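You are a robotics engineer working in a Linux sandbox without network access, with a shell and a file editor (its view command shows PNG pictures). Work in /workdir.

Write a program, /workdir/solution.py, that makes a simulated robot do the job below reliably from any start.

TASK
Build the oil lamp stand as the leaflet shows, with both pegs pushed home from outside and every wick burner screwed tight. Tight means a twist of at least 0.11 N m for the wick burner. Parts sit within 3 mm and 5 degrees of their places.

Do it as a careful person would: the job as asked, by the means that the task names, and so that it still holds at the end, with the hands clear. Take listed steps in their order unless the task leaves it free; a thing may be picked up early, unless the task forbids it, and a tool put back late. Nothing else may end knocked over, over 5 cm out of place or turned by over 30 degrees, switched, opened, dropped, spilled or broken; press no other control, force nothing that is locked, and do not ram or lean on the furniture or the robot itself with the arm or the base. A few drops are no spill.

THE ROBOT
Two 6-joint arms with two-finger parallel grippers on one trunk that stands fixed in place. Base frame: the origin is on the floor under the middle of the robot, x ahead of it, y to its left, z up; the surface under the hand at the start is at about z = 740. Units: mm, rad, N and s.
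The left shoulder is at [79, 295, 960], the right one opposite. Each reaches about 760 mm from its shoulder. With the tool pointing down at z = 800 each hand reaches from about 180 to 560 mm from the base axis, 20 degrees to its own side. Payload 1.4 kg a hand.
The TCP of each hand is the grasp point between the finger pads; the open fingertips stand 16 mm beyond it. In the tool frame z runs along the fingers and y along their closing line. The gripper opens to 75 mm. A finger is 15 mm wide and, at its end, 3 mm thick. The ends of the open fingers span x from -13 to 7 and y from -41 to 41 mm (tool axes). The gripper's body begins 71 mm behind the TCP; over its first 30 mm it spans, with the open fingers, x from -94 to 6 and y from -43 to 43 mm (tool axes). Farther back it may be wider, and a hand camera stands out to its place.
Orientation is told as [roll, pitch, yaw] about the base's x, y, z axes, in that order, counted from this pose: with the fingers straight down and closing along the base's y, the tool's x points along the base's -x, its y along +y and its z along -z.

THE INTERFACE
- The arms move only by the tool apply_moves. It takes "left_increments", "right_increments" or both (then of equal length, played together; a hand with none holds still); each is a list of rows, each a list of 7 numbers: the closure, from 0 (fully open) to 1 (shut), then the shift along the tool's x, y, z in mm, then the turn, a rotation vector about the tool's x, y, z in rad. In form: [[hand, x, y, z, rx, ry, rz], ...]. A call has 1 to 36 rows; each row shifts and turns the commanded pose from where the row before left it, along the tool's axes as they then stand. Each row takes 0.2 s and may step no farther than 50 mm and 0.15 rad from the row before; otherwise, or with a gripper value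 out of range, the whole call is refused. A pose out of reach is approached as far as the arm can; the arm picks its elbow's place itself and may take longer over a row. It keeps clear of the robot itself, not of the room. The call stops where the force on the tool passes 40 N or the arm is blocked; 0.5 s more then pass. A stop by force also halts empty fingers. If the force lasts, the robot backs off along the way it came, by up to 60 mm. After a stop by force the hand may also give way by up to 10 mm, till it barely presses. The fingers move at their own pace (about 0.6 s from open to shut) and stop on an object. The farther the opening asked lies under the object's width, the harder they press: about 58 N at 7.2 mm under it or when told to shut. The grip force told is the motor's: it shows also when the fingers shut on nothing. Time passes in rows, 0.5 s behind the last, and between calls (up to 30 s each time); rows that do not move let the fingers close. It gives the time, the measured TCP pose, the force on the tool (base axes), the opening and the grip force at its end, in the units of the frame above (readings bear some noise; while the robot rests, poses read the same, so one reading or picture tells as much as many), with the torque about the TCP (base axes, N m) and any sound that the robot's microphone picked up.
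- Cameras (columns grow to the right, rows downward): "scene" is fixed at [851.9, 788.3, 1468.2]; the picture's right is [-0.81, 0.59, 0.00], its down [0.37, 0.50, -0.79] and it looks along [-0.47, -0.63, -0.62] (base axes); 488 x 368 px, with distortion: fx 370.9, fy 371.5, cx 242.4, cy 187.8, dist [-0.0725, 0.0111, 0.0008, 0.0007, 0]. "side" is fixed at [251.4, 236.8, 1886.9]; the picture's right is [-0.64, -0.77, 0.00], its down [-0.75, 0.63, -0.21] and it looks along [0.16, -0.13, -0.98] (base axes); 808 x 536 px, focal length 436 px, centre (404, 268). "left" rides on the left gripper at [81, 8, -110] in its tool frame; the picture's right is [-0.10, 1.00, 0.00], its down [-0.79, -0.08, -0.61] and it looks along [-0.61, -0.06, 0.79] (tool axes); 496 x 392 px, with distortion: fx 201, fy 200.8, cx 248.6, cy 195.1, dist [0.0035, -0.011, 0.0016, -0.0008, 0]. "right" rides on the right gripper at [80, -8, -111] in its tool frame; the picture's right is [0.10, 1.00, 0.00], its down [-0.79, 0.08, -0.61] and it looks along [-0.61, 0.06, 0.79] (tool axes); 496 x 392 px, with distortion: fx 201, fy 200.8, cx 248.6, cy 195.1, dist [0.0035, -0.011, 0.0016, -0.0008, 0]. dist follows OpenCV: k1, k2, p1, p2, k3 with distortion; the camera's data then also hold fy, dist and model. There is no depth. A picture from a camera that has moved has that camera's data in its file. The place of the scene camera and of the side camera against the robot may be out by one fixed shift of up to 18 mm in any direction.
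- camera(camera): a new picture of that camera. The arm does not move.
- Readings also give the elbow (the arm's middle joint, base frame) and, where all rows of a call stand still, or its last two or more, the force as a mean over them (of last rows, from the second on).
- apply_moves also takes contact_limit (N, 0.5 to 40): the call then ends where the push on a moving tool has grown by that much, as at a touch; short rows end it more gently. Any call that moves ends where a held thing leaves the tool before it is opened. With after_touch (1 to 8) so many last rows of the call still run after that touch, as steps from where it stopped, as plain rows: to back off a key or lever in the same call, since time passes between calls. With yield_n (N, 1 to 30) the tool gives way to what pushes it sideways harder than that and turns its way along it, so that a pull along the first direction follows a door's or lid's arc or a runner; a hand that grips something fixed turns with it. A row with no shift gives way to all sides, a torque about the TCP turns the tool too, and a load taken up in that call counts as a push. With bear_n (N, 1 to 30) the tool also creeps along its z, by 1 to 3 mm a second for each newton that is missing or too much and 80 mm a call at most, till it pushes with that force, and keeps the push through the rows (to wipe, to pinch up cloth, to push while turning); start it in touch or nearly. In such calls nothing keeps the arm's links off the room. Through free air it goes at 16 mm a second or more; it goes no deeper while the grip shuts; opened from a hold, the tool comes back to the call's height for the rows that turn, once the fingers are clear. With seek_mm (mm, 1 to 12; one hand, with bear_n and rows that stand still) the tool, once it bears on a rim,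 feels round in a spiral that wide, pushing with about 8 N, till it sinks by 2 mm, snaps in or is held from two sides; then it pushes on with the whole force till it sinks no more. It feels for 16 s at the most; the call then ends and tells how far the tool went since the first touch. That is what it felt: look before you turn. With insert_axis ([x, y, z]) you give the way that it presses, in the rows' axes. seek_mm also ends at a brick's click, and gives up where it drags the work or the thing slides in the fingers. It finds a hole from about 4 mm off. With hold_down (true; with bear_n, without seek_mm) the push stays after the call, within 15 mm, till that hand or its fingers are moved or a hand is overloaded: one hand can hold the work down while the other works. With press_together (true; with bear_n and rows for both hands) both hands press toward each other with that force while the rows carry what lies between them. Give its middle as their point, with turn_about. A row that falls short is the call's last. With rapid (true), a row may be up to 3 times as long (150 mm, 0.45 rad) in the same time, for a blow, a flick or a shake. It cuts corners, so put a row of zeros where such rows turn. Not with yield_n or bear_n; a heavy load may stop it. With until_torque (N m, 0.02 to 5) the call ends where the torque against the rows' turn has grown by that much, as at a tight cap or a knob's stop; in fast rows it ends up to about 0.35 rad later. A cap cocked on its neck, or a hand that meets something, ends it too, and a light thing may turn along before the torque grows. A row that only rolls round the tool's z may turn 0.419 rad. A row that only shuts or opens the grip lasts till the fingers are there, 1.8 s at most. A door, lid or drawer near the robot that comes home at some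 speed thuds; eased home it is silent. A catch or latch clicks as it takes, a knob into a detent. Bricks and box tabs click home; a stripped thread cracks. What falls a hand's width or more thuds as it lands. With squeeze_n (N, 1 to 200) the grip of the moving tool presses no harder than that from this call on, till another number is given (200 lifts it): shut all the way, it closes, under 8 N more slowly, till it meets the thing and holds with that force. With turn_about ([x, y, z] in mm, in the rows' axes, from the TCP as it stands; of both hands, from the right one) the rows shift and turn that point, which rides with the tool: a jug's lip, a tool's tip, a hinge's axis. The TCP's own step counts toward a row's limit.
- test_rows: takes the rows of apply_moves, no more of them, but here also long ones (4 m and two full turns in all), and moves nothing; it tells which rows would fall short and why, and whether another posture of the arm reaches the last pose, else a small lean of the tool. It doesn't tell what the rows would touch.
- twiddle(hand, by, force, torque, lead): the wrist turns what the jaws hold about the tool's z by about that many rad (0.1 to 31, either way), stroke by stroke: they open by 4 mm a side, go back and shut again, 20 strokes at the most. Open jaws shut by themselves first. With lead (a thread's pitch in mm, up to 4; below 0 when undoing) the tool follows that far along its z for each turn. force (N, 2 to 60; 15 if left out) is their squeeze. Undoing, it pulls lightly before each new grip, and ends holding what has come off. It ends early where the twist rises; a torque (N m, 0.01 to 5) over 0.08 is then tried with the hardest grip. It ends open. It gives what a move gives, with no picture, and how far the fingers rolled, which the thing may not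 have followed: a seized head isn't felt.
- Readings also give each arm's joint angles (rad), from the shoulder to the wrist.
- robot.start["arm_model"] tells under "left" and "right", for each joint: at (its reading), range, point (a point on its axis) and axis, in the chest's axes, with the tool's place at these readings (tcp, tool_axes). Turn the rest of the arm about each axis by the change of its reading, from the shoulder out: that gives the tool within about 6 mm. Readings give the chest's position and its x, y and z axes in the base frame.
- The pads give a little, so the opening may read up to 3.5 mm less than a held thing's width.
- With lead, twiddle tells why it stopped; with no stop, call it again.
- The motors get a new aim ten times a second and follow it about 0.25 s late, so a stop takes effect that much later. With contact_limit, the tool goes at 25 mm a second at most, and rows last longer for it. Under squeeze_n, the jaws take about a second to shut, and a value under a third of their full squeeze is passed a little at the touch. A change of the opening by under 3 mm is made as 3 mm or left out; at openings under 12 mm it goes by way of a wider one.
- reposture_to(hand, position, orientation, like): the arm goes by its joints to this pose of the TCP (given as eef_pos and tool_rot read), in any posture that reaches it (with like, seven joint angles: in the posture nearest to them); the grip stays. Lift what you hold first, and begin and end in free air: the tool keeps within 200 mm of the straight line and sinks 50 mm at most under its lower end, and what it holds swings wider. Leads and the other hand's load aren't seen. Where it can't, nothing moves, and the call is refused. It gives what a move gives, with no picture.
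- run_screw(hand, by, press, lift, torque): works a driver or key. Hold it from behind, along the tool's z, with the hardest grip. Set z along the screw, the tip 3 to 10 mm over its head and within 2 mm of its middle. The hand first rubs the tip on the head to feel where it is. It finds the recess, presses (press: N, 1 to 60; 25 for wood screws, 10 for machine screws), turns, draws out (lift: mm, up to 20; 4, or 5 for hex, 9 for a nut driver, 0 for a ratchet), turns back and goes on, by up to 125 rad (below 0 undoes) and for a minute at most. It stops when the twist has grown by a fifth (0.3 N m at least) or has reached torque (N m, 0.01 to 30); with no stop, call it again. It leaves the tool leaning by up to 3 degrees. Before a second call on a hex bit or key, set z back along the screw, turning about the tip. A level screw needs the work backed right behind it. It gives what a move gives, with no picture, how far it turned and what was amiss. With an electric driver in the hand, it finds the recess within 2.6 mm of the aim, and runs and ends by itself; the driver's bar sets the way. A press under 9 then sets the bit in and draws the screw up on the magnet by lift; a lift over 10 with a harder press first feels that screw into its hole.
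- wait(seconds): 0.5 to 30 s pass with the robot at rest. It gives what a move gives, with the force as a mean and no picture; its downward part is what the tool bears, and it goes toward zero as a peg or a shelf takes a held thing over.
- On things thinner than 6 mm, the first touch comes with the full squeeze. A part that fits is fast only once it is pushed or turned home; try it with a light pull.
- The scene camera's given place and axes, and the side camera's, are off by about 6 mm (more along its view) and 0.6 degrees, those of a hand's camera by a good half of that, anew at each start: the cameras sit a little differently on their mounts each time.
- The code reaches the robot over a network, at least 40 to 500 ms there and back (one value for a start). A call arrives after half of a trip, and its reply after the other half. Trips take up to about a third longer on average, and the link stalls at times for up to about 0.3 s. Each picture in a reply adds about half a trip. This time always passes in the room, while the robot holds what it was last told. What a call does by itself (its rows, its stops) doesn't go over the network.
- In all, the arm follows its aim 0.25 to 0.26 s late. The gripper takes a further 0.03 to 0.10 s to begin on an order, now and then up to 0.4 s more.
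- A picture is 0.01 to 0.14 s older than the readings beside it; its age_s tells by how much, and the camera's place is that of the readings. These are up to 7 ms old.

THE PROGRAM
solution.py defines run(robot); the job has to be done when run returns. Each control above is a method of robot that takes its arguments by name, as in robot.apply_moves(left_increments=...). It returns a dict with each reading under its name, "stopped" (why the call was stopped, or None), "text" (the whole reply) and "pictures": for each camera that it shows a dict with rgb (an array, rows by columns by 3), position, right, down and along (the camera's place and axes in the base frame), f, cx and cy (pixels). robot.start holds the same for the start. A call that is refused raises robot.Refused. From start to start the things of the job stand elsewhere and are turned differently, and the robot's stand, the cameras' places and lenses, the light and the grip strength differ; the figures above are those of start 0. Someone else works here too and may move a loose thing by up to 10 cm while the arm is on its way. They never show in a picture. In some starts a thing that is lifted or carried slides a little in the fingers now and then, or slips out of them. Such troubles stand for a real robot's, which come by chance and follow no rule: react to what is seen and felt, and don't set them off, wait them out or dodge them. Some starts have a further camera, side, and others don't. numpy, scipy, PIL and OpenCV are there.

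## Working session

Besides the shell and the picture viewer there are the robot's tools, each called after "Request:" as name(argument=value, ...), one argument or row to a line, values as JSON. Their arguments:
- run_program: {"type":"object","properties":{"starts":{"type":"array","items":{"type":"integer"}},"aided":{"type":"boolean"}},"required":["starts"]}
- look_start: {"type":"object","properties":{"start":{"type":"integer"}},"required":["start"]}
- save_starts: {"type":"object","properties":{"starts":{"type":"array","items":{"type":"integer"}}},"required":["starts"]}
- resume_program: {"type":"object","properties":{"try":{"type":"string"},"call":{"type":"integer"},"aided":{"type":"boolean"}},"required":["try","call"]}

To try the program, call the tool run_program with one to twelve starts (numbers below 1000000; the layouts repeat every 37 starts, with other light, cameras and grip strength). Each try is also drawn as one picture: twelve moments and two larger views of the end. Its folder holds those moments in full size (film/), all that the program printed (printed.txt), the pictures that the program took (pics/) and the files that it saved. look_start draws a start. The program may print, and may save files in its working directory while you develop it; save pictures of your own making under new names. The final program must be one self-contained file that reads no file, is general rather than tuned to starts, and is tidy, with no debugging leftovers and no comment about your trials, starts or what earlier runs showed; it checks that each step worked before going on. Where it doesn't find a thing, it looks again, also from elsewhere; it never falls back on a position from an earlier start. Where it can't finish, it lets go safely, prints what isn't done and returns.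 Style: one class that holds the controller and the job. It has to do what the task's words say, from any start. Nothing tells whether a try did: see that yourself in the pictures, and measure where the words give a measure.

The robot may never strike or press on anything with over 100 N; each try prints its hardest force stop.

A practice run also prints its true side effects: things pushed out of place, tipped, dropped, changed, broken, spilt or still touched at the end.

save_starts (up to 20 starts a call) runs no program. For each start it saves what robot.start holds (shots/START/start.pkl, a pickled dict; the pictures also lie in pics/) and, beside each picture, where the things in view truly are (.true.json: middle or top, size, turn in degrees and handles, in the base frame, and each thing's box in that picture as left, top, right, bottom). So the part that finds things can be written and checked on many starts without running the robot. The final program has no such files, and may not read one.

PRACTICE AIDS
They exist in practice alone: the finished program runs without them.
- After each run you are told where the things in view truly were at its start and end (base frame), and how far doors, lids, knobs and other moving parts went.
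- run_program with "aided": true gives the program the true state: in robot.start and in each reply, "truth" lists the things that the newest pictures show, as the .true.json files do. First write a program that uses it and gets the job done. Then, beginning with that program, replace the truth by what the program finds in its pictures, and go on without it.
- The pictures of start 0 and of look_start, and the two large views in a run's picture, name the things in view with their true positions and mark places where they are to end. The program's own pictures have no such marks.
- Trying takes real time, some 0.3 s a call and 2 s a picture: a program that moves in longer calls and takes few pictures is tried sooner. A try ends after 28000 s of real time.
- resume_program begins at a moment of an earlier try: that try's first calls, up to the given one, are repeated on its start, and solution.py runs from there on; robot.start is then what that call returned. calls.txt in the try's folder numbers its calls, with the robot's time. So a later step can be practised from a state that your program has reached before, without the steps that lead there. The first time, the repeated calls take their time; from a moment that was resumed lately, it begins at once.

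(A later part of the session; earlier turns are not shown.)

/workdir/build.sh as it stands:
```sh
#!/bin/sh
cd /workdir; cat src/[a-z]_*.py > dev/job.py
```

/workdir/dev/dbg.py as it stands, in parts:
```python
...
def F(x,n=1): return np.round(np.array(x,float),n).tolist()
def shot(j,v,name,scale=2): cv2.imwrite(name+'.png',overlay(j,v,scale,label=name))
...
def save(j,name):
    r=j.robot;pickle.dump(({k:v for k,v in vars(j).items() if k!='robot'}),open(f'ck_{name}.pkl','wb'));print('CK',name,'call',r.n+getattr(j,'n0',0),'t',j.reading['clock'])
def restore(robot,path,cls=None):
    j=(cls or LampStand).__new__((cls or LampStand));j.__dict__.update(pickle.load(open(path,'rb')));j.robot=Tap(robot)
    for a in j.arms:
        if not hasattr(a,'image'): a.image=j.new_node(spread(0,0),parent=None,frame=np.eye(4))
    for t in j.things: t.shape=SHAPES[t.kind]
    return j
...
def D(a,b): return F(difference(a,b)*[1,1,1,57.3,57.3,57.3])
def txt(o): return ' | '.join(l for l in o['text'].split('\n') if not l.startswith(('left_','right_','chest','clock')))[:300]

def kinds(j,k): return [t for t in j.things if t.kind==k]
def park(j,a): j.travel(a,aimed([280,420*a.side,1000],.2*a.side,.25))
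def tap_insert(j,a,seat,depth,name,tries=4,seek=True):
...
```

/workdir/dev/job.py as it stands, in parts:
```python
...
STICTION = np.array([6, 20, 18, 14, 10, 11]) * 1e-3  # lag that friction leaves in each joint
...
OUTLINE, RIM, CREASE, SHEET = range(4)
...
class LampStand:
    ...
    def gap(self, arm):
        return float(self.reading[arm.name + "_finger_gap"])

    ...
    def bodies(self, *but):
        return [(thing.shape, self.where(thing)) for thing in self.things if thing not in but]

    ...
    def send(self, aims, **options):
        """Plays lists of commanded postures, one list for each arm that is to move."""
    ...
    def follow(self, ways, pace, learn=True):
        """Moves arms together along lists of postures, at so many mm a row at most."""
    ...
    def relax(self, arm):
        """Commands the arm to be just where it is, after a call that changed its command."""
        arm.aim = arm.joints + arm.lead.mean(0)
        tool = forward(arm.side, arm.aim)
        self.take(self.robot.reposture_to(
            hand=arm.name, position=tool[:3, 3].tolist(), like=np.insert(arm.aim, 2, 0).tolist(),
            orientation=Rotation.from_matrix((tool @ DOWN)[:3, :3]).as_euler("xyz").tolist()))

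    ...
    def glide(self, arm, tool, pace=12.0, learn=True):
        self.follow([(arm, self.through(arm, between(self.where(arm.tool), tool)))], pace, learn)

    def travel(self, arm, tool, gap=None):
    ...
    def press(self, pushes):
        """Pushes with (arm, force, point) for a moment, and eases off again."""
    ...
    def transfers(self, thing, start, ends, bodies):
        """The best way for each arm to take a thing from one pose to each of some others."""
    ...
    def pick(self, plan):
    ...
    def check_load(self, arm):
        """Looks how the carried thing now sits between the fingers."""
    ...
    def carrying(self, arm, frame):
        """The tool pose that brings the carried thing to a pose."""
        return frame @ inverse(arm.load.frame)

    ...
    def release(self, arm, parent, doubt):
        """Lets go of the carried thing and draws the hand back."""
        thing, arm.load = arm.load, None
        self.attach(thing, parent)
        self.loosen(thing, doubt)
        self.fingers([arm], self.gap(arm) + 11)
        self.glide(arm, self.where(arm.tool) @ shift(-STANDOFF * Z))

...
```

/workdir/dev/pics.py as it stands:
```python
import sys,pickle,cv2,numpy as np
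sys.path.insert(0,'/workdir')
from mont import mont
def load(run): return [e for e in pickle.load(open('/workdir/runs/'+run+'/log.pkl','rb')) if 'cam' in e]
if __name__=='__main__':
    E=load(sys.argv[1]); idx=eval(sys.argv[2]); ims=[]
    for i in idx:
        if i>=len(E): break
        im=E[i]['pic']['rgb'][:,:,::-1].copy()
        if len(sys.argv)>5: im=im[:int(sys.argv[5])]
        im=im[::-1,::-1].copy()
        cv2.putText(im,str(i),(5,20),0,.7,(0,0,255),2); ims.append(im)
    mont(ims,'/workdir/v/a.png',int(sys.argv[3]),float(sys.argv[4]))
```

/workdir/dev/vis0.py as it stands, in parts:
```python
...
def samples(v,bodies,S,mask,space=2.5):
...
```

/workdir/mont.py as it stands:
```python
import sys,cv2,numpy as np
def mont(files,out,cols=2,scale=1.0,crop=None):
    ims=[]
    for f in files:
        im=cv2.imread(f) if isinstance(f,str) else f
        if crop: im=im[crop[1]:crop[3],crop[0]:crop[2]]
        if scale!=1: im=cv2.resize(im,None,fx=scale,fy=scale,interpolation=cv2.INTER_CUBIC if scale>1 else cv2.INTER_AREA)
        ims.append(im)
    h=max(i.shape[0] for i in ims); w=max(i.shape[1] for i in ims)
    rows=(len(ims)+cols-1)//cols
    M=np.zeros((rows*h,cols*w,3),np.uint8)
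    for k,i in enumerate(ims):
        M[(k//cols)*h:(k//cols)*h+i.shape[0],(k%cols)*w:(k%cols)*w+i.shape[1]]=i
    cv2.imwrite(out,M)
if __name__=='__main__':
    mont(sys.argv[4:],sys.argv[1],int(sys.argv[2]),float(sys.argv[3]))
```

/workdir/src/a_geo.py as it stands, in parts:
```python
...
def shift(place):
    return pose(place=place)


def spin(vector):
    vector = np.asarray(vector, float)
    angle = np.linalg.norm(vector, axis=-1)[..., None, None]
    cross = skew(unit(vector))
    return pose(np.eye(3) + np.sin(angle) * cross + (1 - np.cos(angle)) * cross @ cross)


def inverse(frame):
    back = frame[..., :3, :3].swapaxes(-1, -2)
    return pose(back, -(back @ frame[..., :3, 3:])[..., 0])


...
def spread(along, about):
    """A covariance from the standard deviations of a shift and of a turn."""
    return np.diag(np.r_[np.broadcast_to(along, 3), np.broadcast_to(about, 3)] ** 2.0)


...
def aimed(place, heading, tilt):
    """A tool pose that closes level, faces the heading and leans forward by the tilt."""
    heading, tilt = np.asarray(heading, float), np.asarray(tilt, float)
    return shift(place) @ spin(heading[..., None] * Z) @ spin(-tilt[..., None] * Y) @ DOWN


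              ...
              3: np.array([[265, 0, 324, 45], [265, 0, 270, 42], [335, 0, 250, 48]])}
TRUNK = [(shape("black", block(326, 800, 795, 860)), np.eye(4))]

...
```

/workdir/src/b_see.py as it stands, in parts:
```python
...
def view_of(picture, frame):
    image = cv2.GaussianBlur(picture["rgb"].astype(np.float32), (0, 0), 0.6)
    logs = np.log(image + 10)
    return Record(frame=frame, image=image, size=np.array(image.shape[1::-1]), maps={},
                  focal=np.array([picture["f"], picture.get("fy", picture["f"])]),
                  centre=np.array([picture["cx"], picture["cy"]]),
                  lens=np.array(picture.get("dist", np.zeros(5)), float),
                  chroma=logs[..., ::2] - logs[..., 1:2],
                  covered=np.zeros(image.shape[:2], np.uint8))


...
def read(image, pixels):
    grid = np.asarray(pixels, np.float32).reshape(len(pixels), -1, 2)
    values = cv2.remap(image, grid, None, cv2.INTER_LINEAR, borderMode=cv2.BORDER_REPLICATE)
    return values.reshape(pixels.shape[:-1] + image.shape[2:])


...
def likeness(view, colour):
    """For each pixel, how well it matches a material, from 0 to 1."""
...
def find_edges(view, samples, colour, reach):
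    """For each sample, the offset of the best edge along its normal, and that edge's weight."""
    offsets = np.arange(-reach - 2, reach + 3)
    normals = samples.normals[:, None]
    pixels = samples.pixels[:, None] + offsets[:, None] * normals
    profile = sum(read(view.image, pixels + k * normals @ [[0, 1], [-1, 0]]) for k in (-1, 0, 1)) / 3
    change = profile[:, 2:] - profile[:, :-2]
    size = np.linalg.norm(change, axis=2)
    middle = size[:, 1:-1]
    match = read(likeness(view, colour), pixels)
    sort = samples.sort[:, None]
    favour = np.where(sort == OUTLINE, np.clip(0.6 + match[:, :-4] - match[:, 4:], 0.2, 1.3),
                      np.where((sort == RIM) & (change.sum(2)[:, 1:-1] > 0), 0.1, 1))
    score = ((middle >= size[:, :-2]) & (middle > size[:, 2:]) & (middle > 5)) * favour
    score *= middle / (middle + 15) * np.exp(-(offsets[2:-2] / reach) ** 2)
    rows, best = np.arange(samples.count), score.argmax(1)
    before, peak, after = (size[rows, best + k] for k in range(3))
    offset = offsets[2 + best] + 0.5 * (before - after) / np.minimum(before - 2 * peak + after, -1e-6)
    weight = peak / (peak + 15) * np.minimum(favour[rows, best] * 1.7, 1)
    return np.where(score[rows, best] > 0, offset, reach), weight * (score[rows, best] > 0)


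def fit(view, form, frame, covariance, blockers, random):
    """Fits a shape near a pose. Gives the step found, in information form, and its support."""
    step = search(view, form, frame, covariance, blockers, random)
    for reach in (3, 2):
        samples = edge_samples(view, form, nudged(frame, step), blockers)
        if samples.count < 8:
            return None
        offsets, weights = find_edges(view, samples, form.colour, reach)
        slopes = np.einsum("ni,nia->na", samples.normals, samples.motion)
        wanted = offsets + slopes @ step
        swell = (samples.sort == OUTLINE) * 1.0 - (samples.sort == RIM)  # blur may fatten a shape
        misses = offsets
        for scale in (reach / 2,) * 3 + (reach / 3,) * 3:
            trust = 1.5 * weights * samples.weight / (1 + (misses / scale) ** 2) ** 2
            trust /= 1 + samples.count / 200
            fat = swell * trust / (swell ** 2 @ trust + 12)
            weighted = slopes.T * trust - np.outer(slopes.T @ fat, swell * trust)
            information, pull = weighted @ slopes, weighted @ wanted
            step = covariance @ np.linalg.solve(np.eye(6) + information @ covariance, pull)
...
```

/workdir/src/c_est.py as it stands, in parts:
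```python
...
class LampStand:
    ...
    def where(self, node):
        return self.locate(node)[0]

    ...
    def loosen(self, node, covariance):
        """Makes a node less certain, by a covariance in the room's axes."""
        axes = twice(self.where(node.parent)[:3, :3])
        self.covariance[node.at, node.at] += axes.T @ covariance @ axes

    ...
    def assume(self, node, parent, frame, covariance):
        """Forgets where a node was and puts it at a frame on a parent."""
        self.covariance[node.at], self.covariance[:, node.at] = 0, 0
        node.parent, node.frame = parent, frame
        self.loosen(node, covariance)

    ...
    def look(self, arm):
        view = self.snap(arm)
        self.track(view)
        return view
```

```bash
cd /workdir && python - <<'E'
import re
s=open('src/b_see.py').read()
s=s.replace('''    image = cv2.GaussianBlur(picture["rgb"].astype(np.float32), (0, 0), 0.6)
    logs = np.log(image + 10)
    return Record(frame=frame, image=image, size''','''    raw = picture["rgb"].astype(np.float32)
    image, light = (cv2.GaussianBlur(each, (0, 0), 0.6) for each in (raw, (raw / 255) ** 1.7))
    logs = np.log(image + 10)
    return Record(frame=frame, image=image, light=light, size''')
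old=s[s.index("    profile = sum(read(view.image"):s.index("def fit(")]
new='''    bands = pixels + np.arange(-1, 2)[:, None, None, None] * normals @ [[0, 1], [-1, 0]]
    change, light = (profile[:, 2:] - profile[:, :-2]
                     for profile in (read(image, bands).mean(0) for image in (view.image, view.light)))
    size, light = np.linalg.norm(change, axis=2)[:, 1:-1], np.linalg.norm(light, axis=2)
    match = read(likeness(view, colour), pixels)
    sort = samples.sort[:, None]
    favour = np.where(sort == OUTLINE, np.clip(0.6 + match[:, :-4] - match[:, 4:], 0.2, 1.3),
                      np.where((sort == RIM) & (change.sum(2)[:, 1:-1] > 0), 0.1, 1))
    crest = (light[:, 1:-1] >= light[:, :-2]) & (light[:, 1:-1] > light[:, 2:]) & (size > 5)
    score = crest * favour * size / (size + 15) * np.exp(-(offsets[2:-2] / reach) ** 2)
    rows, best = np.arange(samples.count), score.argmax(1)
    before, peak, after = (light[rows, best + k] for k in range(3))
    offset = offsets[2 + best] + 0.5 * (before - after) / np.minimum(before - 2 * peak + after, -1e-9)
    weight = (size / (size + 15) * np.minimum(favour * 1.7, 1))[rows, best]
    return np.where(score[rows, best] > 0, offset, reach), weight * (score[rows, best] > 0)


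'''
s=s.replace(old,new)
s=s.replace("swell = (samples.sort == OUTLINE) * 1.0 - (samples.sort == RIM)","swell = (samples.sort != CREASE) * 1.0")
open('src/b_see.py','w').write(s)
E
cd dev; python t1.py 007_start2 | tail -14; cd ..; ./build.sh; cd dev; echo; python t1.py 007_start2 | tail -14
```

```text
59 [-0.11  0.1 ] [ 0.11  0.3  -0.1   0.34 -0.84  0.7 ] 7 7
69 [-0.13  0.1 ] [ 0.    0.44 -0.07  3.91 -0.19  3.34] 9 12
time 0.1450961675399389 finger [0.9  0.23 0.92]
base 78 good 1.00 sup [0.92 0.99] col [0.96 0.99] surp [0.68 3.34] err 0.21 [[-0.3, -0.9, -0.1]]
rail 78 good 1.00 sup [0.89 0.96] col [0.86 0.97] surp [1.21 5.38] err 0.26 [[-0.3, -0.5, 0.1]]
post 93 good 0.98 sup [0.69 0.82] col [0.9  0.95] surp [0.19 0.85] err 0.40 [[0.2, -0.8, -0.2], [-0.2, -0.8, -0.1]]
peg 73 good 1.00 sup [0.61 0.75] col [0.58 0.85] surp [0.08 0.66] err 0.41 [[-1.0, -1.2, 0.0], [-0.8, -1.0, 0.0]]
green 42 good 0.81 sup [0.42 0.76] col [0.61 0.75] surp [0.06 4.37] err 0.50 [[-0.3, -0.9, -0.0], [-0.3, 3.0, -0.0]]
yellow 74 good 0.97 sup [0.72 0.83] col [0.57 0.77] surp [0.11 0.82] err 0.42 [[0.6, -0.3, 0.1], [-0.1, -1.0, 0.2]]
burner 23 good 1.00 sup [0.79 0.84] col [0.53 0.61] surp [0.08 0.45] err 0.34 [[-1.0, -1.0, 0.0]]
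chimney 129 good 0.81 sup [0.41 0.67] col [0.67 1.  ] surp [0.05 0.39] err 0.51 [[0.3, -1.6, -0.1], [-0.2, 1.7, 0.0], [-1.2, 0.4, -0.0], [-2.0, 0.5, -0.0]]
finial 12 good 1.00 sup [0.87 0.9 ] col [0.93 0.95] surp [0.09 0.59] err 0.21 [[0.6, -0.8, 0.0]]
[ 0.69  0.12 -4.16  0.48  3.12 -1.19] [-0.96 -5.99  7.07 56.5  22.42 24.11] [  0.    -5.32  -3.66 -43.22  -4.31   0.  ] [ 1.46 -0.73 -0.74 -0.71  3.01 -4.05] [13.74 -2.98 -4.98]
[-4.1   2.18 -0.66  0.63 -4.89 -3.02] [  3.89  -8.43   7.78 -32.95  12.19 -12.09] [  0.   -14.27  -2.98 -34.14  -7.98   0.  ] [ 1.1  -0.25  0.48  2.53 -6.87 -1.85] [-5.64 -0.46  1.59]

59 [-0.11  0.1 ] [ 0.07  0.24  0.14  0.04 -1.    0.88] 7 7
69 [-0.13  0.1 ] [ 0.11  0.43 -0.13  3.98 -0.82  3.35] 10 12
time 0.1499241896164723 finger [0.89 0.24 0.92]
base 78 good 1.00 sup [0.88 0.99] col [0.96 0.99] surp [0.47 2.81] err 0.18 [[-0.5, -0.7, 0.0]]
rail 78 good 1.00 sup [0.87 0.95] col [0.87 0.97] surp [1.28 5.56] err 0.22 [[-0.5, -0.3, 0.1]]
post 91 good 0.99 sup [0.71 0.81] col [0.89 0.94] surp [0.2  1.21] err 0.40 [[0.1, -0.5, -0.2], [-0.4, -0.5, -0.1]]
peg 73 good 0.99 sup [0.58 0.7 ] col [0.6  0.86] surp [0.07 0.38] err 0.43 [[-0.9, -1.0, 0.0], [-0.8, -0.7, 0.0]]
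green 42 good 0.90 sup [0.53 0.79] col [0.61 0.76] surp [0.08 1.47] err 0.45 [[-0.4, -0.7, -0.0], [-0.1, 0.3, -0.1]]
yellow 74 good 0.97 sup [0.72 0.82] col [0.57 0.78] surp [0.12 0.67] err 0.41 [[0.5, -0.1, 0.1], [-0.2, -0.9, 0.2]]
burner 23 good 1.00 sup [0.75 0.83] col [0.52 0.62] surp [0.1 0.8] err 0.39 [[-1.0, -0.7, 0.1]]
chimney 130 good 0.87 sup [0.43 0.71] col [0.68 1.  ] surp [0.03 0.29] err 0.51 [[0.2, -1.4, -0.1], [-0.3, 1.7, 0.0], [-0.8, 0.1, 0.0], [-1.5, 0.5, -0.0]]
finial 12 good 1.00 sup [0.86 0.9 ] col [0.93 0.96] surp [0.07 0.55] err 0.18 [[0.4, -0.7, -0.0]]
[ 0.7   0.12 -4.35  0.44  3.14 -1.14] [-0.38 -6.64  8.01 55.47 22.68 24.54] [  0.    -5.91  -4.6  -38.96  -1.62   0.  ] [ 1.47 -0.6  -0.87 -0.08  3.01 -4.14] [13.81 -2.69 -5.15]
[-4.1   2.17 -0.95  0.35 -4.82 -2.88] [  3.61  -9.4    8.26 -31.41  12.07 -12.31] [  0.   -14.14  -0.57 -37.01  -6.53   0.  ] [ 1.05 -0.28  0.51  2.55 -6.58 -1.94] [-5.73 -0.14  0.57]
```

```bash
cd /workdir && df -h . | tail -1; du -sh runs; rm dev/col.pkl; sed -i 's/TRUNK = \[(shape("black", block(326, 800, 795, 860)), np.eye(4))\]/TRUNK = [(shape("black", block(352, 800, 790, 868)), np.eye(4))]  # with the margin that the robot keeps/' src/a_geo.py && ./build.sh && cat > solution.py <<'E'
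import sys;sys.path.insert(0,'/workdir/dev')
from dbg import *
def near(j,k,xy): return min(kinds(j,k),key=lambda t:np.linalg.norm(j.where(t)[:2,3]-xy))
def run(robot):
    j=restore(robot,'/workdir/runs/011_start27/ck_rail.pkl');j.n0=173;base,rail=j.things[:2];posts=kinds(j,'post')
    j.assume(rail,base,shift(78*Z)@(spin(np.pi*Z) if rail.frame[0,0]<0 else np.eye(4)),spread(.3,.002))
    def grab(t,seat):
        P=j.transfers(t,j.where(t),[seat],j.bodies(t));p=P[0];print(t.kind,p.arm.name,F(p.cost),F(j.where(t)@p.taken@p.grip.frame,2)[2]);j.pick(p);print('gap',j.gap(p.arm),D(t.frame,inverse(p.grip.frame)));return p,p.arm
    peg=near(j,'peg',[229,-229]);post=sorted(posts,key=lambda p:j.where(p)[1,3])[0];sg=np.sign(post.frame[0,3])
    seat=lambda:j.where(post)@shift([-20*sg,0,98])@spin(sg*np.pi/2*Y)
    p,a=grab(peg,seat());save(j,'pegup')
    st=lambda:seat()@p.left;rel=tap_insert(j,a,st,30,'peg');save(j,'pegin')
    for h in(15,5,-3): j.glide(a,j.carrying(a,st()@shift(h*Z)),6,learn=False);j.check_load(a);print(h,rel(),F(j.reading[a.name+'_force']),txt(j.reading)[50:])
    for f in(6,12,20): j.press([(a,-f*st()[:3,2],j.where(peg)[:3,3])]);j.loosen(base,spread([1,1,0],[0,0,.003]));j.check_load(a);print('press',f,rel(),F(j.where(base)[:3,3]),[txt(o)[50:] for n,_,o in j.robot.log[-3:-1]])
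    j.release(a,post,spread(1,.02));shot(j,j.look(a),'peg_d');park(j,a);save(j,'pegs')
    lamp=near(j,'yellow',[458,250]);x=48*np.sign(j.where(rail)[1,0]);seat=lambda:j.where(rail)@shift([x,0,10])
    p,a=grab(lamp,seat());st=lambda:seat()@p.left;rel=tap_insert(j,a,st,8,'lamp')
    for h in(-2,-6): j.glide(a,j.carrying(a,st()@shift(h*Z)),6,learn=False);j.check_load(a);print(h,rel(),F(j.reading[a.name+'_force']),txt(j.reading)[50:])
    save(j,'lampin');j.release(a,rail,spread(1,.02));shot(j,j.look(a),'lamp_d');print('lamp',rel());save(j,'lamp')
    b=kinds(j,'burner')[0];seat=lambda:j.where(lamp)@shift(44*Z)
    p,a=grab(b,seat());st=lambda:seat()@p.left;save(j,'burnup');rel=tap_insert(j,a,st,8,'burner',1,False);shot(j,j.look(a),'burner_d');print(rel());save(j,'burnon')
E
```

```text
/dev/vda        252G  2.1G   80G   3% /
471M	runs
```

Request:
resume_program(
  try="011_start27",
  call=173,
)

```text
start 27: the program crashed; ended at 451 s after 108 calls; force stops 0; side effects: pelita peg1 is still touched; picture: runs/012_start27/film.png
truly, at the start (base frame, mm): lamp stand base middle [401.0, -47.0, 755.0], turned -90.0 degrees; lamp rail middle [300.0, -20.0, 749.0], turned -92.0 degrees; stand post middle [316.0, 224.0, 796.0], turned -20.0 degrees; locking peg middle [212.0, -50.0, 748.0], turned -75.0 degrees; stand post middle [397.0, -314.0, 796.0], turned 55.0 degrees; locking peg middle [229.0, -229.0, 748.0], turned -103.0 degrees; green oil lamp middle [525.0, 415.0, 766.0], turned 46.0 degrees; glass chimney middle [283.0, 304.0, 771.0], turned -35.0 degrees; yellow oil lamp middle [458.0, 250.0, 766.0], turned 118.0 degrees; glass chimney middle [378.0, 328.0, 771.0], turned 41.0 degrees; yellow oil lamp middle [346.0, -500.0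, 766.0], turned 47.0 degrees; glass chimney middle [622.0, -275.0, 771.0], turned 49.0 degrees; green oil lamp middle [332.0, -379.0, 766.0], turned 2.0 degrees; glass chimney middle [524.0, -120.0, 771.0], turned -1.0 degrees; crescent finial middle [288.0, -270.0, 828.0], turned -131.0 degrees; wick burner middle [404.0, 445.0, 757.0], turned -91.0 degrees
truly, at the end (base frame, mm): lamp stand base middle [400.0, -40.0, 755.0], turned -90.0 degrees; lamp rail middle [400.0, -41.0, 827.0], turned -90.0 degrees; stand post middle [400.0, 137.0, 804.0], turned -90.0 degrees; locking peg middle [212.0, -50.0, 748.0], turned -75.0 degrees; stand post middle [400.0, -219.0, 804.0], turned 90.0 degrees; locking peg middle [400.0, -241.0, 844.0], turned 165.0 degrees; green oil lamp middle [525.0, 415.0, 766.0], turned 46.0 degrees; glass chimney middle [283.0, 304.0, 771.0], turned -35.0 degrees; yellow oil lamp middle [458.0, 250.0, 766.0], turned 118.0 degrees; glass chimney middle [378.0, 328.0, 771.0], turned 41.0 degrees; yellow oil lamp middle [346.0, -500.0, 766.0], turned 47.0 degrees; glass chimney middle [622.0, -275.0, 771.0], turned 49.0 degrees; green oil lamp middle [332.0, -379.0, 766.0], turned 2.0 degrees; glass chimney middle [524.0, -120.0, 771.0], turned -1.0 degrees; crescent finial middle [288.0, -270.0, 828.0], turned -131.0 degrees; wick burner middle [404.0, 445.0, 757.0], turned -91.0 degrees
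peg right 4.7 [0.0, 0.0, -1.0, 757.59]
gap 15.1 [-1.6, -0.1, -1.2, 0.0, -0.0, -0.0]
CK pegup call 185 t 310.6
peg tap [0.4, -1.6, 36.3, 0.1, -0.2, -0.8] [-0.8, -0.2, 32.2, 0.0, 0.1, -1.2]
peg tap [0.9, -1.9, 36.2, -0.0, -0.1, -0.6] [0.2, -0.9, 31.8, 0.0, -0.0, -1.3]
peg tap [-0.9, 0.1, 36.7, -0.0, 0.0, -0.8] [0.1, -0.9, 32.6, 0.1, -0.0, -1.1]
peg tap [0.0, -0.8, 36.4, 0.1, -0.1, -0.7] [3.6, -3.6, 32.2, 0.0, -0.4, -1.0]
3.491, -0.698] | the right tool went since the first touch: [-4.0, 9.2, -0.3] | stopped in row 3 (right hand): it sank and bears again, or is held from two sides; the commanded pose is now the measured one [-0.3, 1.3, 15.2, -8.5, 1.3, -2.4]
CK pegin call 277 t 443.8
15 [-2.8, 1.1, 16.4, -1.4, 0.9, 0.5] [2.7, 0.7, 2.3] 3.491, -0.698]
Traceback (most recent call last):
  File "solution.py", line 13, in run
    for h in(15,5,-3): j.glide(a,j.carrying(a,st()@shift(h*Z)),6,learn=False);j.check_load(a);print(h,rel(),F(j.reading[a.name+'_force']),txt(j.reading)[50:])
                                                                              ~~~~~~~~~~~~^^^
  File "/workdir/dev/job.py", line 1124, in check_load
    raise Setback("the %s is not seen in the hand" % thing.kind)
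job.Setback: the peg is not seen in the hand
```

```bash
cd /workdir && ls runs/012_start27 runs/012_start27/pics | head -80 | tr '\n' ' '; cat runs/012_start27/calls.txt | tail -12; python - <<'E'
from mont import mont
import glob,cv2
f=sorted(glob.glob('runs/012_start27/pics/*right.png'))
ims=[cv2.imread('runs/012_start27/peg_h.png')]+[cv2.resize(cv2.imread(x)[::-1,::-1],None,fx=2,fy=2,interpolation=cv2.INTER_CUBIC) for x in f[-3:]]
mont([i[150:650,200:850] for i in ims],'v/a.png',2,1.3)
E
```

```text
runs/012_start27: calls.txt ck_pegin.pkl ck_pegup.pkl film film.png peg_h.png pics printed.txt solution.py  runs/012_start27/pics: 210_right.json 210_right.png 213_right.json 213_right.png 219_right.json 219_right.png 222_right.json 222_right.png 223_right.json 223_right.png 229_right.json 229_right.png 234_right.json 234_right.png 239_right.json 239_right.png 245_right.json 245_right.png 248_right.json 248_right.png 253_right.json 253_right.png 259_right.json 259_right.png 264_right.json 264_right.png 271_right.json 271_right.png 277_right.json 277_right.png 282_right.json 282_right.png 287_right.json 287_right.png 295_right.json 295_right.png 300_right.json 300_right.png 305_right.json 305_right.png 311_right.json 311_right.png 321_right.json 321_right.png 323_right.json 323_right.png 270 424.9 s camera
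271 426.6 s apply_moves
272 428.0 s apply_moves
273 429.4 s apply_moves
274 430.8 s apply_moves
275 433.0 s apply_moves
276 442.8 s apply_moves
277 443.8 s reposture_to
278 448.2 s apply_moves
279 448.5 s camera
280 450.8 s apply_moves
281 451.1 s camera
```

View /workdir/v/a.png

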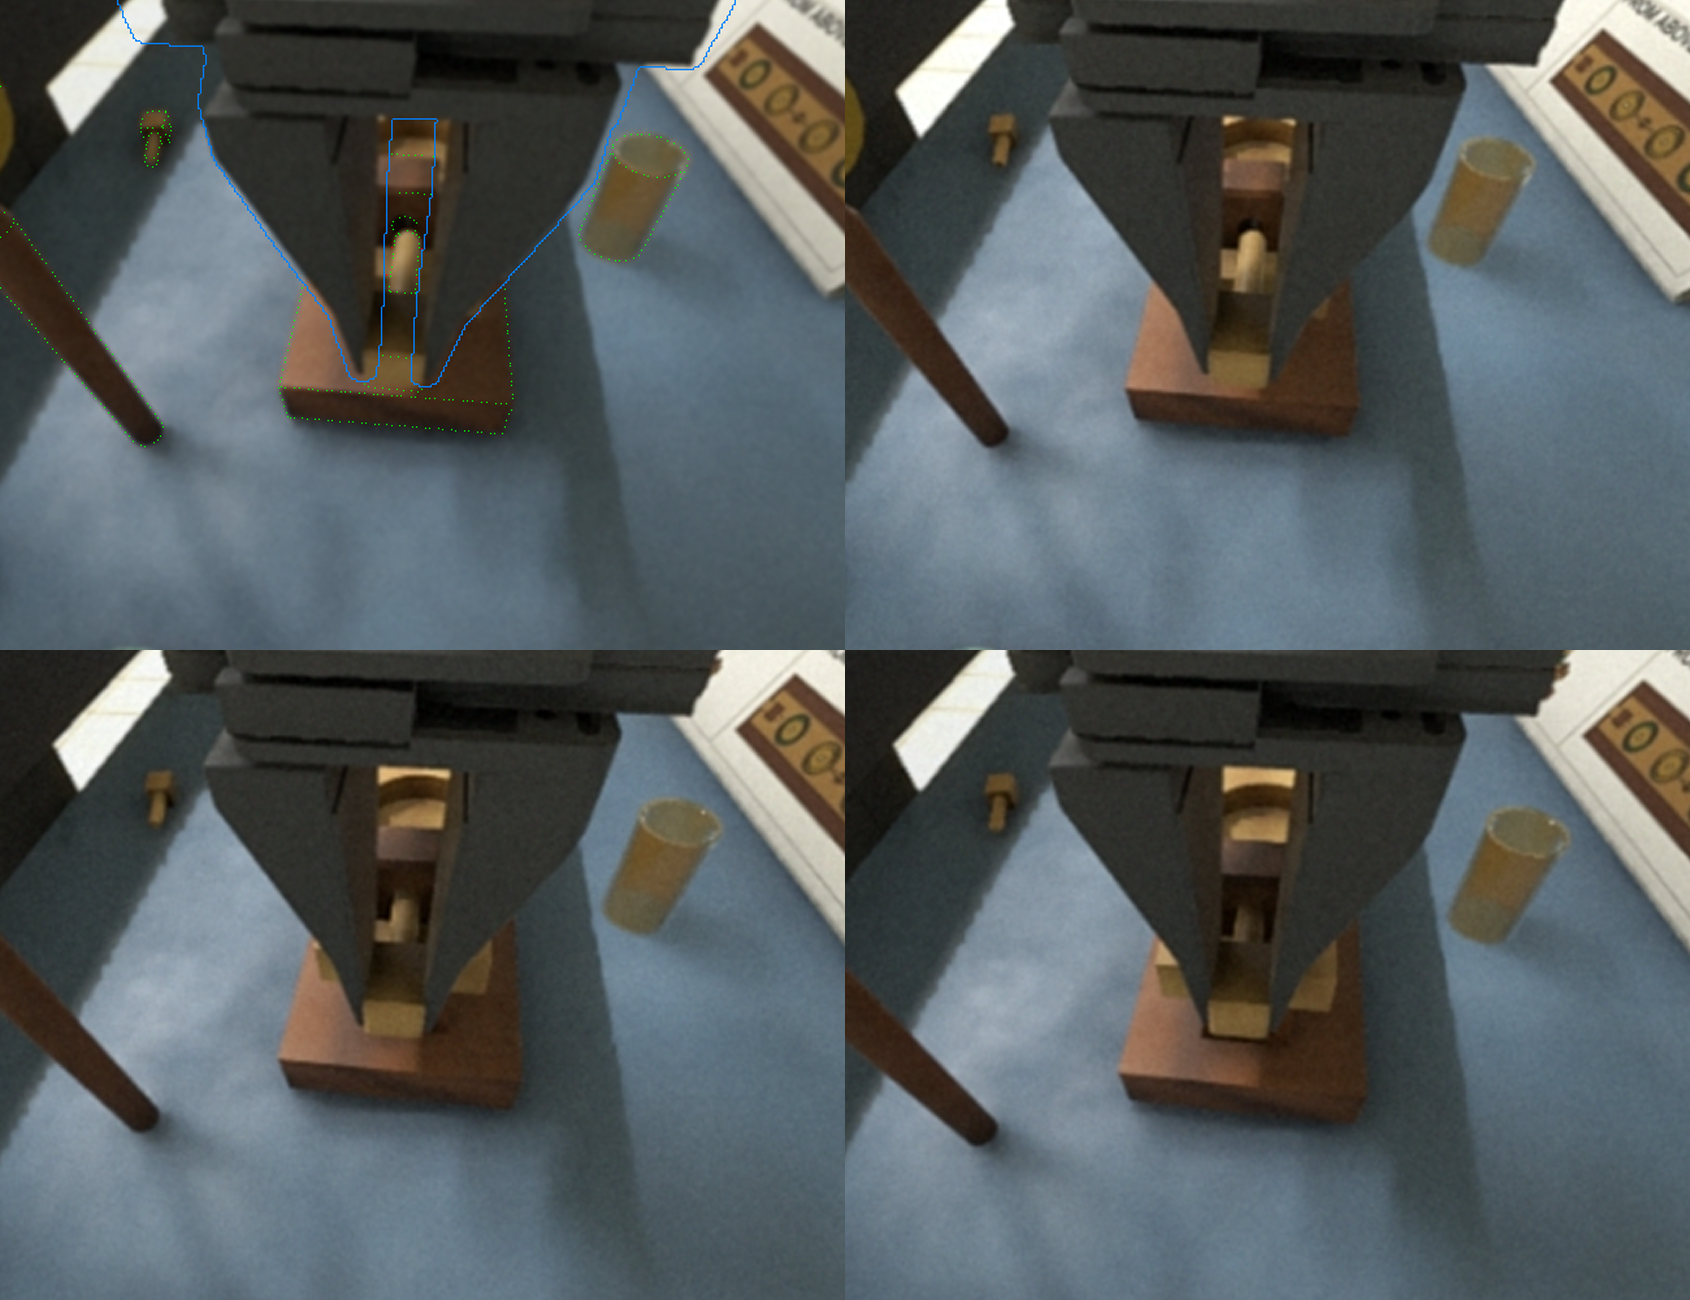

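```bash
cd /workdir
cat > solution.py <<'E'
import sys;sys.path.insert(0,'/workdir/dev')
from dbg import *
def near(j,k,xy): return min(kinds(j,k),key=lambda t:np.linalg.norm(j.where(t)[:2,3]-xy))
def run(robot):
    j=restore(robot,'/workdir/runs/012_start27/ck_pegup.pkl');j.n0=185;base,rail=j.things[:2];posts=kinds(j,'post');a=j.arms[1]
    j.travel(a,aimed([400,-290,870],np.pi/2,0));q=a.joints.copy();L=[];rg=np.random.default_rng(0)
    def go(path,tag):
        q0=a.joints.copy();j.send([(a,np.array(path))]);L.append((tag,q0,np.array(path),a.joints.copy(),j.reading['clock']))
    # staircase in both directions
    for sg in(1,-1):
        for k in range(9): go([q+sg*(STICTION*1.2+.002*k)]*2,'st%d'%sg)
        for k in range(3): go([a.aim]*4,'hold')
        for k in range(6): go([a.aim+sg*.0006],'fine')
    for k in range(24):
        d=q+rg.normal(size=6)*(.003 if k%2 else .0015);q0=a.joints.copy();j.follow([(a,np.array([a.joints,d]))],12);L.append(('ff',q0,a.aim.copy(),a.joints.copy(),d))
    pickle.dump(L,open('L.pkl','wb'))
E
```

```text
(no output)
```

Request:
resume_program(
  try="012_start27",
  call=185,
)

```text
start 27: the program ran to its end; ended at 397 s after 61 calls; force stops 0; side effects: pelita peg1 is still touched; picture: runs/013_start27/film.png
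truly, at the start (base frame, mm): lamp stand base middle [401.0, -47.0, 755.0], turned -90.0 degrees; lamp rail middle [300.0, -20.0, 749.0], turned -92.0 degrees; stand post middle [316.0, 224.0, 796.0], turned -20.0 degrees; locking peg middle [212.0, -50.0, 748.0], turned -75.0 degrees; stand post middle [397.0, -314.0, 796.0], turned 55.0 degrees; locking peg middle [229.0, -229.0, 748.0], turned -103.0 degrees; green oil lamp middle [525.0, 415.0, 766.0], turned 46.0 degrees; glass chimney middle [283.0, 304.0, 771.0], turned -35.0 degrees; yellow oil lamp middle [458.0, 250.0, 766.0], turned 118.0 degrees; glass chimney middle [378.0, 328.0, 771.0], turned 41.0 degrees; yellow oil lamp middle [346.0, -500.0, 766.0], turned 47.0 degrees; glass chimney middle [622.0, -275.0, 771.0], turned 49.0 degrees; green oil lamp middle [332.0, -379.0, 766.0], turned 2.0 degrees; glass chimney middle [524.0, -120.0, 771.0], turned -1.0 degrees; crescent finial middle [288.0, -270.0, 828.0], turned -131.0 degrees; wick burner middle [404.0, 445.0, 757.0], turned -91.0 degrees
truly, at the end (base frame, mm): lamp stand base middle [401.0, -47.0, 755.0], turned -90.0 degrees; lamp rail middle [401.0, -48.0, 827.0], turned -90.0 degrees; stand post middle [400.0, 130.0, 804.0], turned -90.0 degrees; locking peg middle [212.0, -50.0, 748.0], turned -75.0 degrees; stand post middle [401.0, -226.0, 804.0], turned 90.0 degrees; locking peg middle [401.0, -282.0, 860.0], turned 173.0 degrees; green oil lamp middle [525.0, 415.0, 766.0], turned 46.0 degrees; glass chimney middle [283.0, 304.0, 771.0], turned -35.0 degrees; yellow oil lamp middle [458.0, 250.0, 766.0], turned 118.0 degrees; glass chimney middle [378.0, 328.0, 771.0], turned 41.0 degrees; yellow oil lamp middle [346.0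, -500.0, 766.0], turned 47.0 degrees; glass chimney middle [622.0, -275.0, 771.0], turned 49.0 degrees; green oil lamp middle [332.0, -379.0, 766.0], turned 2.0 degrees; glass chimney middle [524.0, -120.0, 771.0], turned -1.0 degrees; crescent finial middle [288.0, -270.0, 828.0], turned -131.0 degrees; wick burner middle [404.0, 445.0, 757.0], turned -91.0 degrees
```

```bash
cd /workdir && python - <<'E'
import pickle,numpy as np,glob
np.set_printoptions(precision=1,suppress=True,linewidth=200,floatmode='fixed')
L=pickle.load(open(sorted(glob.glob('runs/013*/L.pkl'))[0],'rb'))
for tag,q0,p,q1,d in L:
    if tag!='ff': print(tag.ljust(5),'lag',(p[-1]-q1)*1e3,'moved',(q1-q0)*1e3)
    else: print('want',(d-q0)*1e3,'err',(q1-d)*1e3,'lag',(p-q1)*1e3)
E
```

```text
st1   lag [19.0 24.2  4.2  5.3  9.7  1.6] moved [-11.8  -0.2  17.4  11.5   2.3  11.6]
st1   lag [20.2 26.6  3.2  7.0 12.3  2.9] moved [ 0.7 -0.4  3.0  0.3 -0.5  0.7]
st1   lag [20.6 27.0  5.1  3.0 11.6  3.4] moved [1.6 1.6 0.1 5.9 2.6 1.5]
st1   lag [21.8 27.3  6.5  3.5 14.4  4.6] moved [ 0.8  1.7  0.6  1.6 -0.8  0.8]
st1   lag [24.0 28.8  5.7  5.8 16.9  4.9] moved [-0.2  0.5  2.8 -0.3 -0.6  1.8]
st1   lag [25.5 28.8  2.2  6.0 18.7  6.5] moved [0.5 1.9 5.5 1.8 0.2 0.4]
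st1   lag [27.6 29.5  2.8  6.7 20.5  6.6] moved [-0.1  1.4  1.4  1.4  0.2  1.8]
st1   lag [26.2 28.4  2.4  3.5 19.7  2.4] moved [3.4 3.1 2.5 5.2 2.9 6.3]
st1   lag [28.6 30.8  1.3  5.8 20.1  4.7] moved [-0.3 -0.4  3.1 -0.4  1.6 -0.3]
hold  lag [28.8 29.3  2.8  3.8 20.5  4.9] moved [-0.2  1.5 -1.5  2.0 -0.4 -0.2]
hold  lag [28.7 29.7  1.4  4.8 20.5  4.8] moved [ 0.1 -0.4  1.4 -1.0 -0.0  0.1]
hold  lag [28.3 30.2  0.3  5.4 20.5  4.4] moved [ 0.4 -0.5  1.1 -0.6 -0.0  0.4]
fine  lag [27.9 31.5 -6.2  8.1 20.0 -0.0] moved [ 1.0 -0.7  7.2 -2.1  1.1  5.0]
fine  lag [29.3 25.1 -4.2  4.1 20.8 -1.6] moved [-0.8  7.0 -1.4  4.6 -0.2  2.2]
fine  lag [29.7 27.0 -5.4  7.1 21.0 -1.2] moved [ 0.2 -1.3  1.7 -2.4  0.4  0.2]
fine  lag [30.2 25.9 -2.5  5.2 22.0 -0.7] moved [ 0.1  1.7 -2.2  2.5 -0.4  0.1]
fine  lag [30.3 28.1 -4.0  8.3 22.2 -0.6] moved [ 0.5 -1.6  2.1 -2.5  0.4  0.5]
fine  lag [30.6 29.3 -4.5  6.2 22.5  0.7] moved [ 0.3 -0.6  1.0  2.7  0.4 -0.7]
st-1  lag [ 19.6  -3.1 -20.0  -6.9  -1.8 -16.2] moved [-23.0 -35.2 -47.3 -40.1 -19.3 -29.2]
st-1  lag [ 19.2  -7.4 -15.7 -11.5  -1.9 -16.8] moved [-1.6  2.4 -6.3  2.6 -1.9 -1.4]
st-1  lag [ 16.5  -8.5 -16.4  -8.1  -5.9 -14.5] moved [ 0.7 -0.9 -1.3 -5.4  2.0 -4.2]
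st-1  lag [ 19.5  -9.6 -17.8  -5.9  -3.9 -17.3] moved [-4.9 -1.0 -0.7 -4.2 -4.0  0.7]
st-1  lag [ 18.1 -11.5 -19.1  -7.7  -6.0 -18.7] moved [-0.6 -0.1 -0.6 -0.3  0.1 -0.6]
st-1  lag [ 20.7  -8.0 -19.6 -10.0  -2.2 -12.9] moved [-4.7 -5.5 -1.5  0.3 -5.8 -7.8]
st-1  lag [ 22.5  -9.2 -17.8 -11.3  -1.9 -13.7] moved [-3.8 -0.8 -3.8 -0.7 -2.3 -1.3]
st-1  lag [ 20.7  -6.5 -11.6  -6.7  -1.4 -11.9] moved [-0.2 -4.7 -8.2 -6.5 -2.4 -3.8]
st-1  lag [ 20.0  -7.9 -14.0  -6.8  -2.6 -12.8] moved [-1.3 -0.6  0.5 -2.0 -0.8 -1.1]
hold  lag [ 20.0  -8.0 -13.1  -7.6  -2.6 -12.7] moved [-0.0  0.1 -1.0  0.9 -0.0 -0.0]
hold  lag [ 20.8  -7.2 -13.6  -6.0  -2.8 -12.0] moved [-0.8 -0.9  0.6 -1.6  0.2 -0.7]
hold  lag [ 20.9  -7.6 -12.2  -7.0  -2.8 -12.0] moved [-0.1  0.5 -1.4  1.0 -0.0 -0.1]
fine  lag [ 20.6  -8.3 -11.9  -8.4  -3.3 -12.2] moved [-0.3  0.1 -0.9  0.9 -0.0 -0.3]
fine  lag [ 19.4  -7.7 -14.0  -6.9  -5.3 -13.4] moved [ 0.6 -1.2  1.5 -2.2  1.4  0.5]
fine  lag [ 18.8  -8.4 -13.6  -8.3  -5.9 -13.9] moved [-0.0  0.1 -1.0  0.9 -0.0 -0.0]
fine  lag [ 18.0  -9.3 -13.5  -9.4  -6.6 -14.8] moved [ 0.3  0.3 -0.8  0.5  0.0  0.3]
fine  lag [ 18.9  -9.2 -11.2  -8.4  -5.8 -14.3] moved [-1.6 -0.6 -2.9 -1.7 -1.4 -1.1]
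fine  lag [ 19.4 -10.0 -10.6  -9.8  -6.5 -15.8] moved [-1.1  0.2 -1.1  0.9  0.1  0.9]
want [46.4 33.4 31.5 26.7 24.3 17.5] err [-18.1   2.0   5.4  -2.7  -7.2   2.8] lag [30.1 26.2  2.5  4.3 21.6  1.1]
want [21.8  1.1 -8.5 -1.2  6.1 -3.2] err [-17.6  -1.7   8.0  -5.7  -0.7   0.5] lag [ 29.6  27.1 -18.4 -10.4  18.7 -18.2]
want [10.2 -1.5 -7.7  8.4  1.7 -1.0] err [-11.6   0.5   5.0  -4.4   0.2   0.5] lag [ 23.6  -4.3 -19.4   7.3  18.2 -17.2]
want [16.3  2.9 -3.5  9.6 -1.4  1.0] err [-15.9  -1.2   1.9   0.7  -2.5   0.3] lag [ 27.9  28.3 -18.8   4.4   1.0   0.7]
want [16.1 -1.8 -2.6 -6.2  3.8 -1.0] err [-14.2  -1.2  -0.1  -2.3   1.8   0.9] lag [ 26.2  -2.8 -17.8 -11.0  16.4 -17.3]
want [ 9.8  0.4  0.7  5.3 -0.5 -0.1] err [-11.2   2.0  -1.0  -3.3   0.8   0.6] lag [23.2 15.8  1.6  8.1  3.9 -9.4]
want [13.3 -1.5  2.7  3.9 -3.3  0.6] err [-13.3  -0.8   5.6   0.8   0.3  -1.7] lag [25.3 -2.7 -0.4  5.6 -0.6 -1.1]
want [18.4  3.3 -6.0 -4.0  6.0  5.3] err [-17.6  -0.8   5.2  -1.6  -3.9   1.4] lag [ 29.6  28.6 -23.1 -10.5  21.2   1.1]
want [16.3  0.5 -5.5  0.7 -0.5 -6.3] err [-15.3   0.1   1.2   1.9  -0.6   0.3] lag [ 27.3  18.7 -21.7   0.6   5.7 -18.3]
want [ 8.8 -0.9 -0.5  2.0 -2.9 -3.3] err [-12.5  -1.1   0.1   3.1   1.2  -0.4] lag [ 24.5   2.6 -14.0   2.9  -1.6 -17.8]
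want [15.7 -1.9  1.2 -6.0  2.9  2.0] err [-12.8   2.1  -0.9   0.8   0.2   1.8] lag [ 24.8  -5.1   3.2 -12.1  19.0   0.0]
want [18.3  3.6  0.2 -6.7 -0.6  0.6] err [-16.5   1.6   2.3  -5.3  -0.6   0.3] lag [28.5 26.6 -9.5 -6.4  5.0 -3.8]
want [13.3 -6.4 -1.5  9.9 -0.5 -0.9] err [-14.4   3.6  -1.9   0.2  -0.3  -0.3] lag [ 26.4  -7.7 -19.2   4.2   5.0 -15.5]
want [13.1  3.3 -0.3 -0.1  0.1 -4.4] err [-13.9  -1.2   4.0  -4.4   0.2  -3.5] lag [ 25.9  28.6 -15.2   1.3  10.1 -14.5]
want [11.8 -3.8 -3.7  8.3 -0.2  9.3] err [-11.9  -0.9  -0.2  -5.0  -0.3   0.8] lag [ 23.9  -5.0 -19.9   9.3   7.8   0.1]
want [12.9  4.7 -1.9  0.8  2.1 -0.3] err [-12.1  -0.4   1.0  -1.5   1.4  -0.2] lag [ 24.1  28.4 -21.0   5.7  17.7  -9.4]
want [13.2 -5.2 -1.7  1.6 -1.4 -1.4] err [-13.2   2.0  -5.1   3.8  -1.8   1.7] lag [ 25.2  -7.4 -15.3   3.0   0.8 -17.9]
want [12.5 -4.3  9.8 -5.5 -1.1 -1.3] err [-12.9   3.4  -9.0   3.5   0.5   1.0] lag [ 24.9  -9.9  11.9 -12.6   0.2 -18.1]
want [10.0  0.4  5.5  0.5  1.6 -2.6] err [-11.6   2.0   0.7  -0.2   1.7  -1.5] lag [ 23.6  13.7   6.2   0.3  16.8 -16.1]
want [17.1 -4.8  4.4  2.2  1.0  4.7] err [-14.5   2.6   1.3  -0.8  -1.5   2.8] lag [ 26.5 -10.7   5.2   5.8  17.5  -2.3]
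want [13.6  1.0 -5.4 -3.5 -1.3 -7.5] err [-13.2   0.5   6.3 -10.1   0.1   3.2] lag [ 25.2  24.1 -24.2  -0.7  -0.4 -20.0]
want [ 7.8 -1.0 -8.1  9.2 -3.0 -1.3] err [-10.5  -0.2  -6.7   1.5   1.7  -1.2] lag [ 22.5  -5.5 -14.3   3.8  -2.1 -17.2]
want [15.3  1.4  8.4  3.1  3.5  2.2] err [-12.4   0.9   3.4  -4.4   0.7   5.2] lag [24.4 27.3  2.5  9.0 16.9 -5.2]
want [ 4.8  0.8 -2.4  4.1 -1.7 -5.7] err [-10.0   1.3   0.4  -0.4  -0.4  -1.5] lag [ 22.0  20.9 -18.1   7.2  -0.9 -16.3]
```

```bash
cd /workdir && cat > solution.py <<'E'
import sys;sys.path.insert(0,'/workdir/dev')
from dbg import *
def near(j,k,xy): return min(kinds(j,k),key=lambda t:np.linalg.norm(j.where(t)[:2,3]-xy))
def run(robot):
    j=restore(robot,'/workdir/runs/011_start27/ck_rail.pkl');j.n0=173;base,rail=j.things[:2];posts=kinds(j,'post');L=[]
    send=j.send
    def s2(aims,**k):
        r=send(aims,**k);a=aims[0][0];L.append((a.name,a.aim.copy(),a.joints.copy(),{k:v for k,v in j.reading.items() if k!='pictures'}));return r
    j.send=s2
    for a in j.arms: j.send([(a,[a.aim]*2)])
    peg=near(j,'peg',[229,-229]);post=sorted(posts,key=lambda p:j.where(p)[1,3])[0];sg=np.sign(post.frame[0,3])
    seat=j.where(post)@shift([-20*sg,0,98])@spin(sg*np.pi/2*Y)
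    p=j.transfers(peg,j.where(peg),[seat],j.bodies(peg))[0];a=p.arm;j.pick(p)
    j.travel(a,aimed([400,-290,870],np.pi/2,0));j.relax(a)
    for k in range(4): j.send([(a,[a.aim]*2)])
    q=a.joints.copy()
    for sg in(1,-1):
        for k in range(6): j.send([(a,[q+sg*(STICTION*1.2+.002*k)]*2)])
    pickle.dump(L,open('L.pkl','wb'))
E
```

```text
(no output)
```

Request:
resume_program(
  try="011_start27",
  call=173,
)

```text
start 27: the program ran to its end; ended at 342 s after 32 calls; force stops 0; side effects: pelita peg1 is still touched; picture: runs/014_start27/film.png
truly, at the start (base frame, mm): lamp stand base middle [401.0, -47.0, 755.0], turned -90.0 degrees; lamp rail middle [300.0, -20.0, 749.0], turned -92.0 degrees; stand post middle [316.0, 224.0, 796.0], turned -20.0 degrees; locking peg middle [212.0, -50.0, 748.0], turned -75.0 degrees; stand post middle [397.0, -314.0, 796.0], turned 55.0 degrees; locking peg middle [229.0, -229.0, 748.0], turned -103.0 degrees; green oil lamp middle [525.0, 415.0, 766.0], turned 46.0 degrees; glass chimney middle [283.0, 304.0, 771.0], turned -35.0 degrees; yellow oil lamp middle [458.0, 250.0, 766.0], turned 118.0 degrees; glass chimney middle [378.0, 328.0, 771.0], turned 41.0 degrees; yellow oil lamp middle [346.0, -500.0, 766.0], turned 47.0 degrees; glass chimney middle [622.0, -275.0, 771.0], turned 49.0 degrees; green oil lamp middle [332.0, -379.0, 766.0], turned 2.0 degrees; glass chimney middle [524.0, -120.0, 771.0], turned -1.0 degrees; crescent finial middle [288.0, -270.0, 828.0], turned -131.0 degrees; wick burner middle [404.0, 445.0, 757.0], turned -91.0 degrees
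truly, at the end (base frame, mm): lamp stand base middle [401.0, -47.0, 755.0], turned -90.0 degrees; lamp rail middle [401.0, -48.0, 827.0], turned -90.0 degrees; stand post middle [400.0, 130.0, 804.0], turned -90.0 degrees; locking peg middle [212.0, -50.0, 748.0], turned -75.0 degrees; stand post middle [401.0, -226.0, 804.0], turned 90.0 degrees; locking peg middle [413.0, -276.0, 866.0], turned 24.0 degrees; green oil lamp middle [525.0, 415.0, 766.0], turned 46.0 degrees; glass chimney middle [283.0, 304.0, 771.0], turned -35.0 degrees; yellow oil lamp middle [458.0, 250.0, 766.0], turned 118.0 degrees; glass chimney middle [378.0, 328.0, 771.0], turned 41.0 degrees; yellow oil lamp middle [346.0, -500.0, 766.0], turned 47.0 degrees; glass chimney middle [622.0, -275.0, 771.0], turned 49.0 degrees; green oil lamp middle [332.0, -379.0, 766.0], turned 2.0 degrees; glass chimney middle [524.0, -120.0, 771.0], turned -1.0 degrees; crescent finial middle [288.0, -270.0, 828.0], turned -131.0 degrees; wick burner middle [404.0, 445.0, 757.0], turned -91.0 degrees
```

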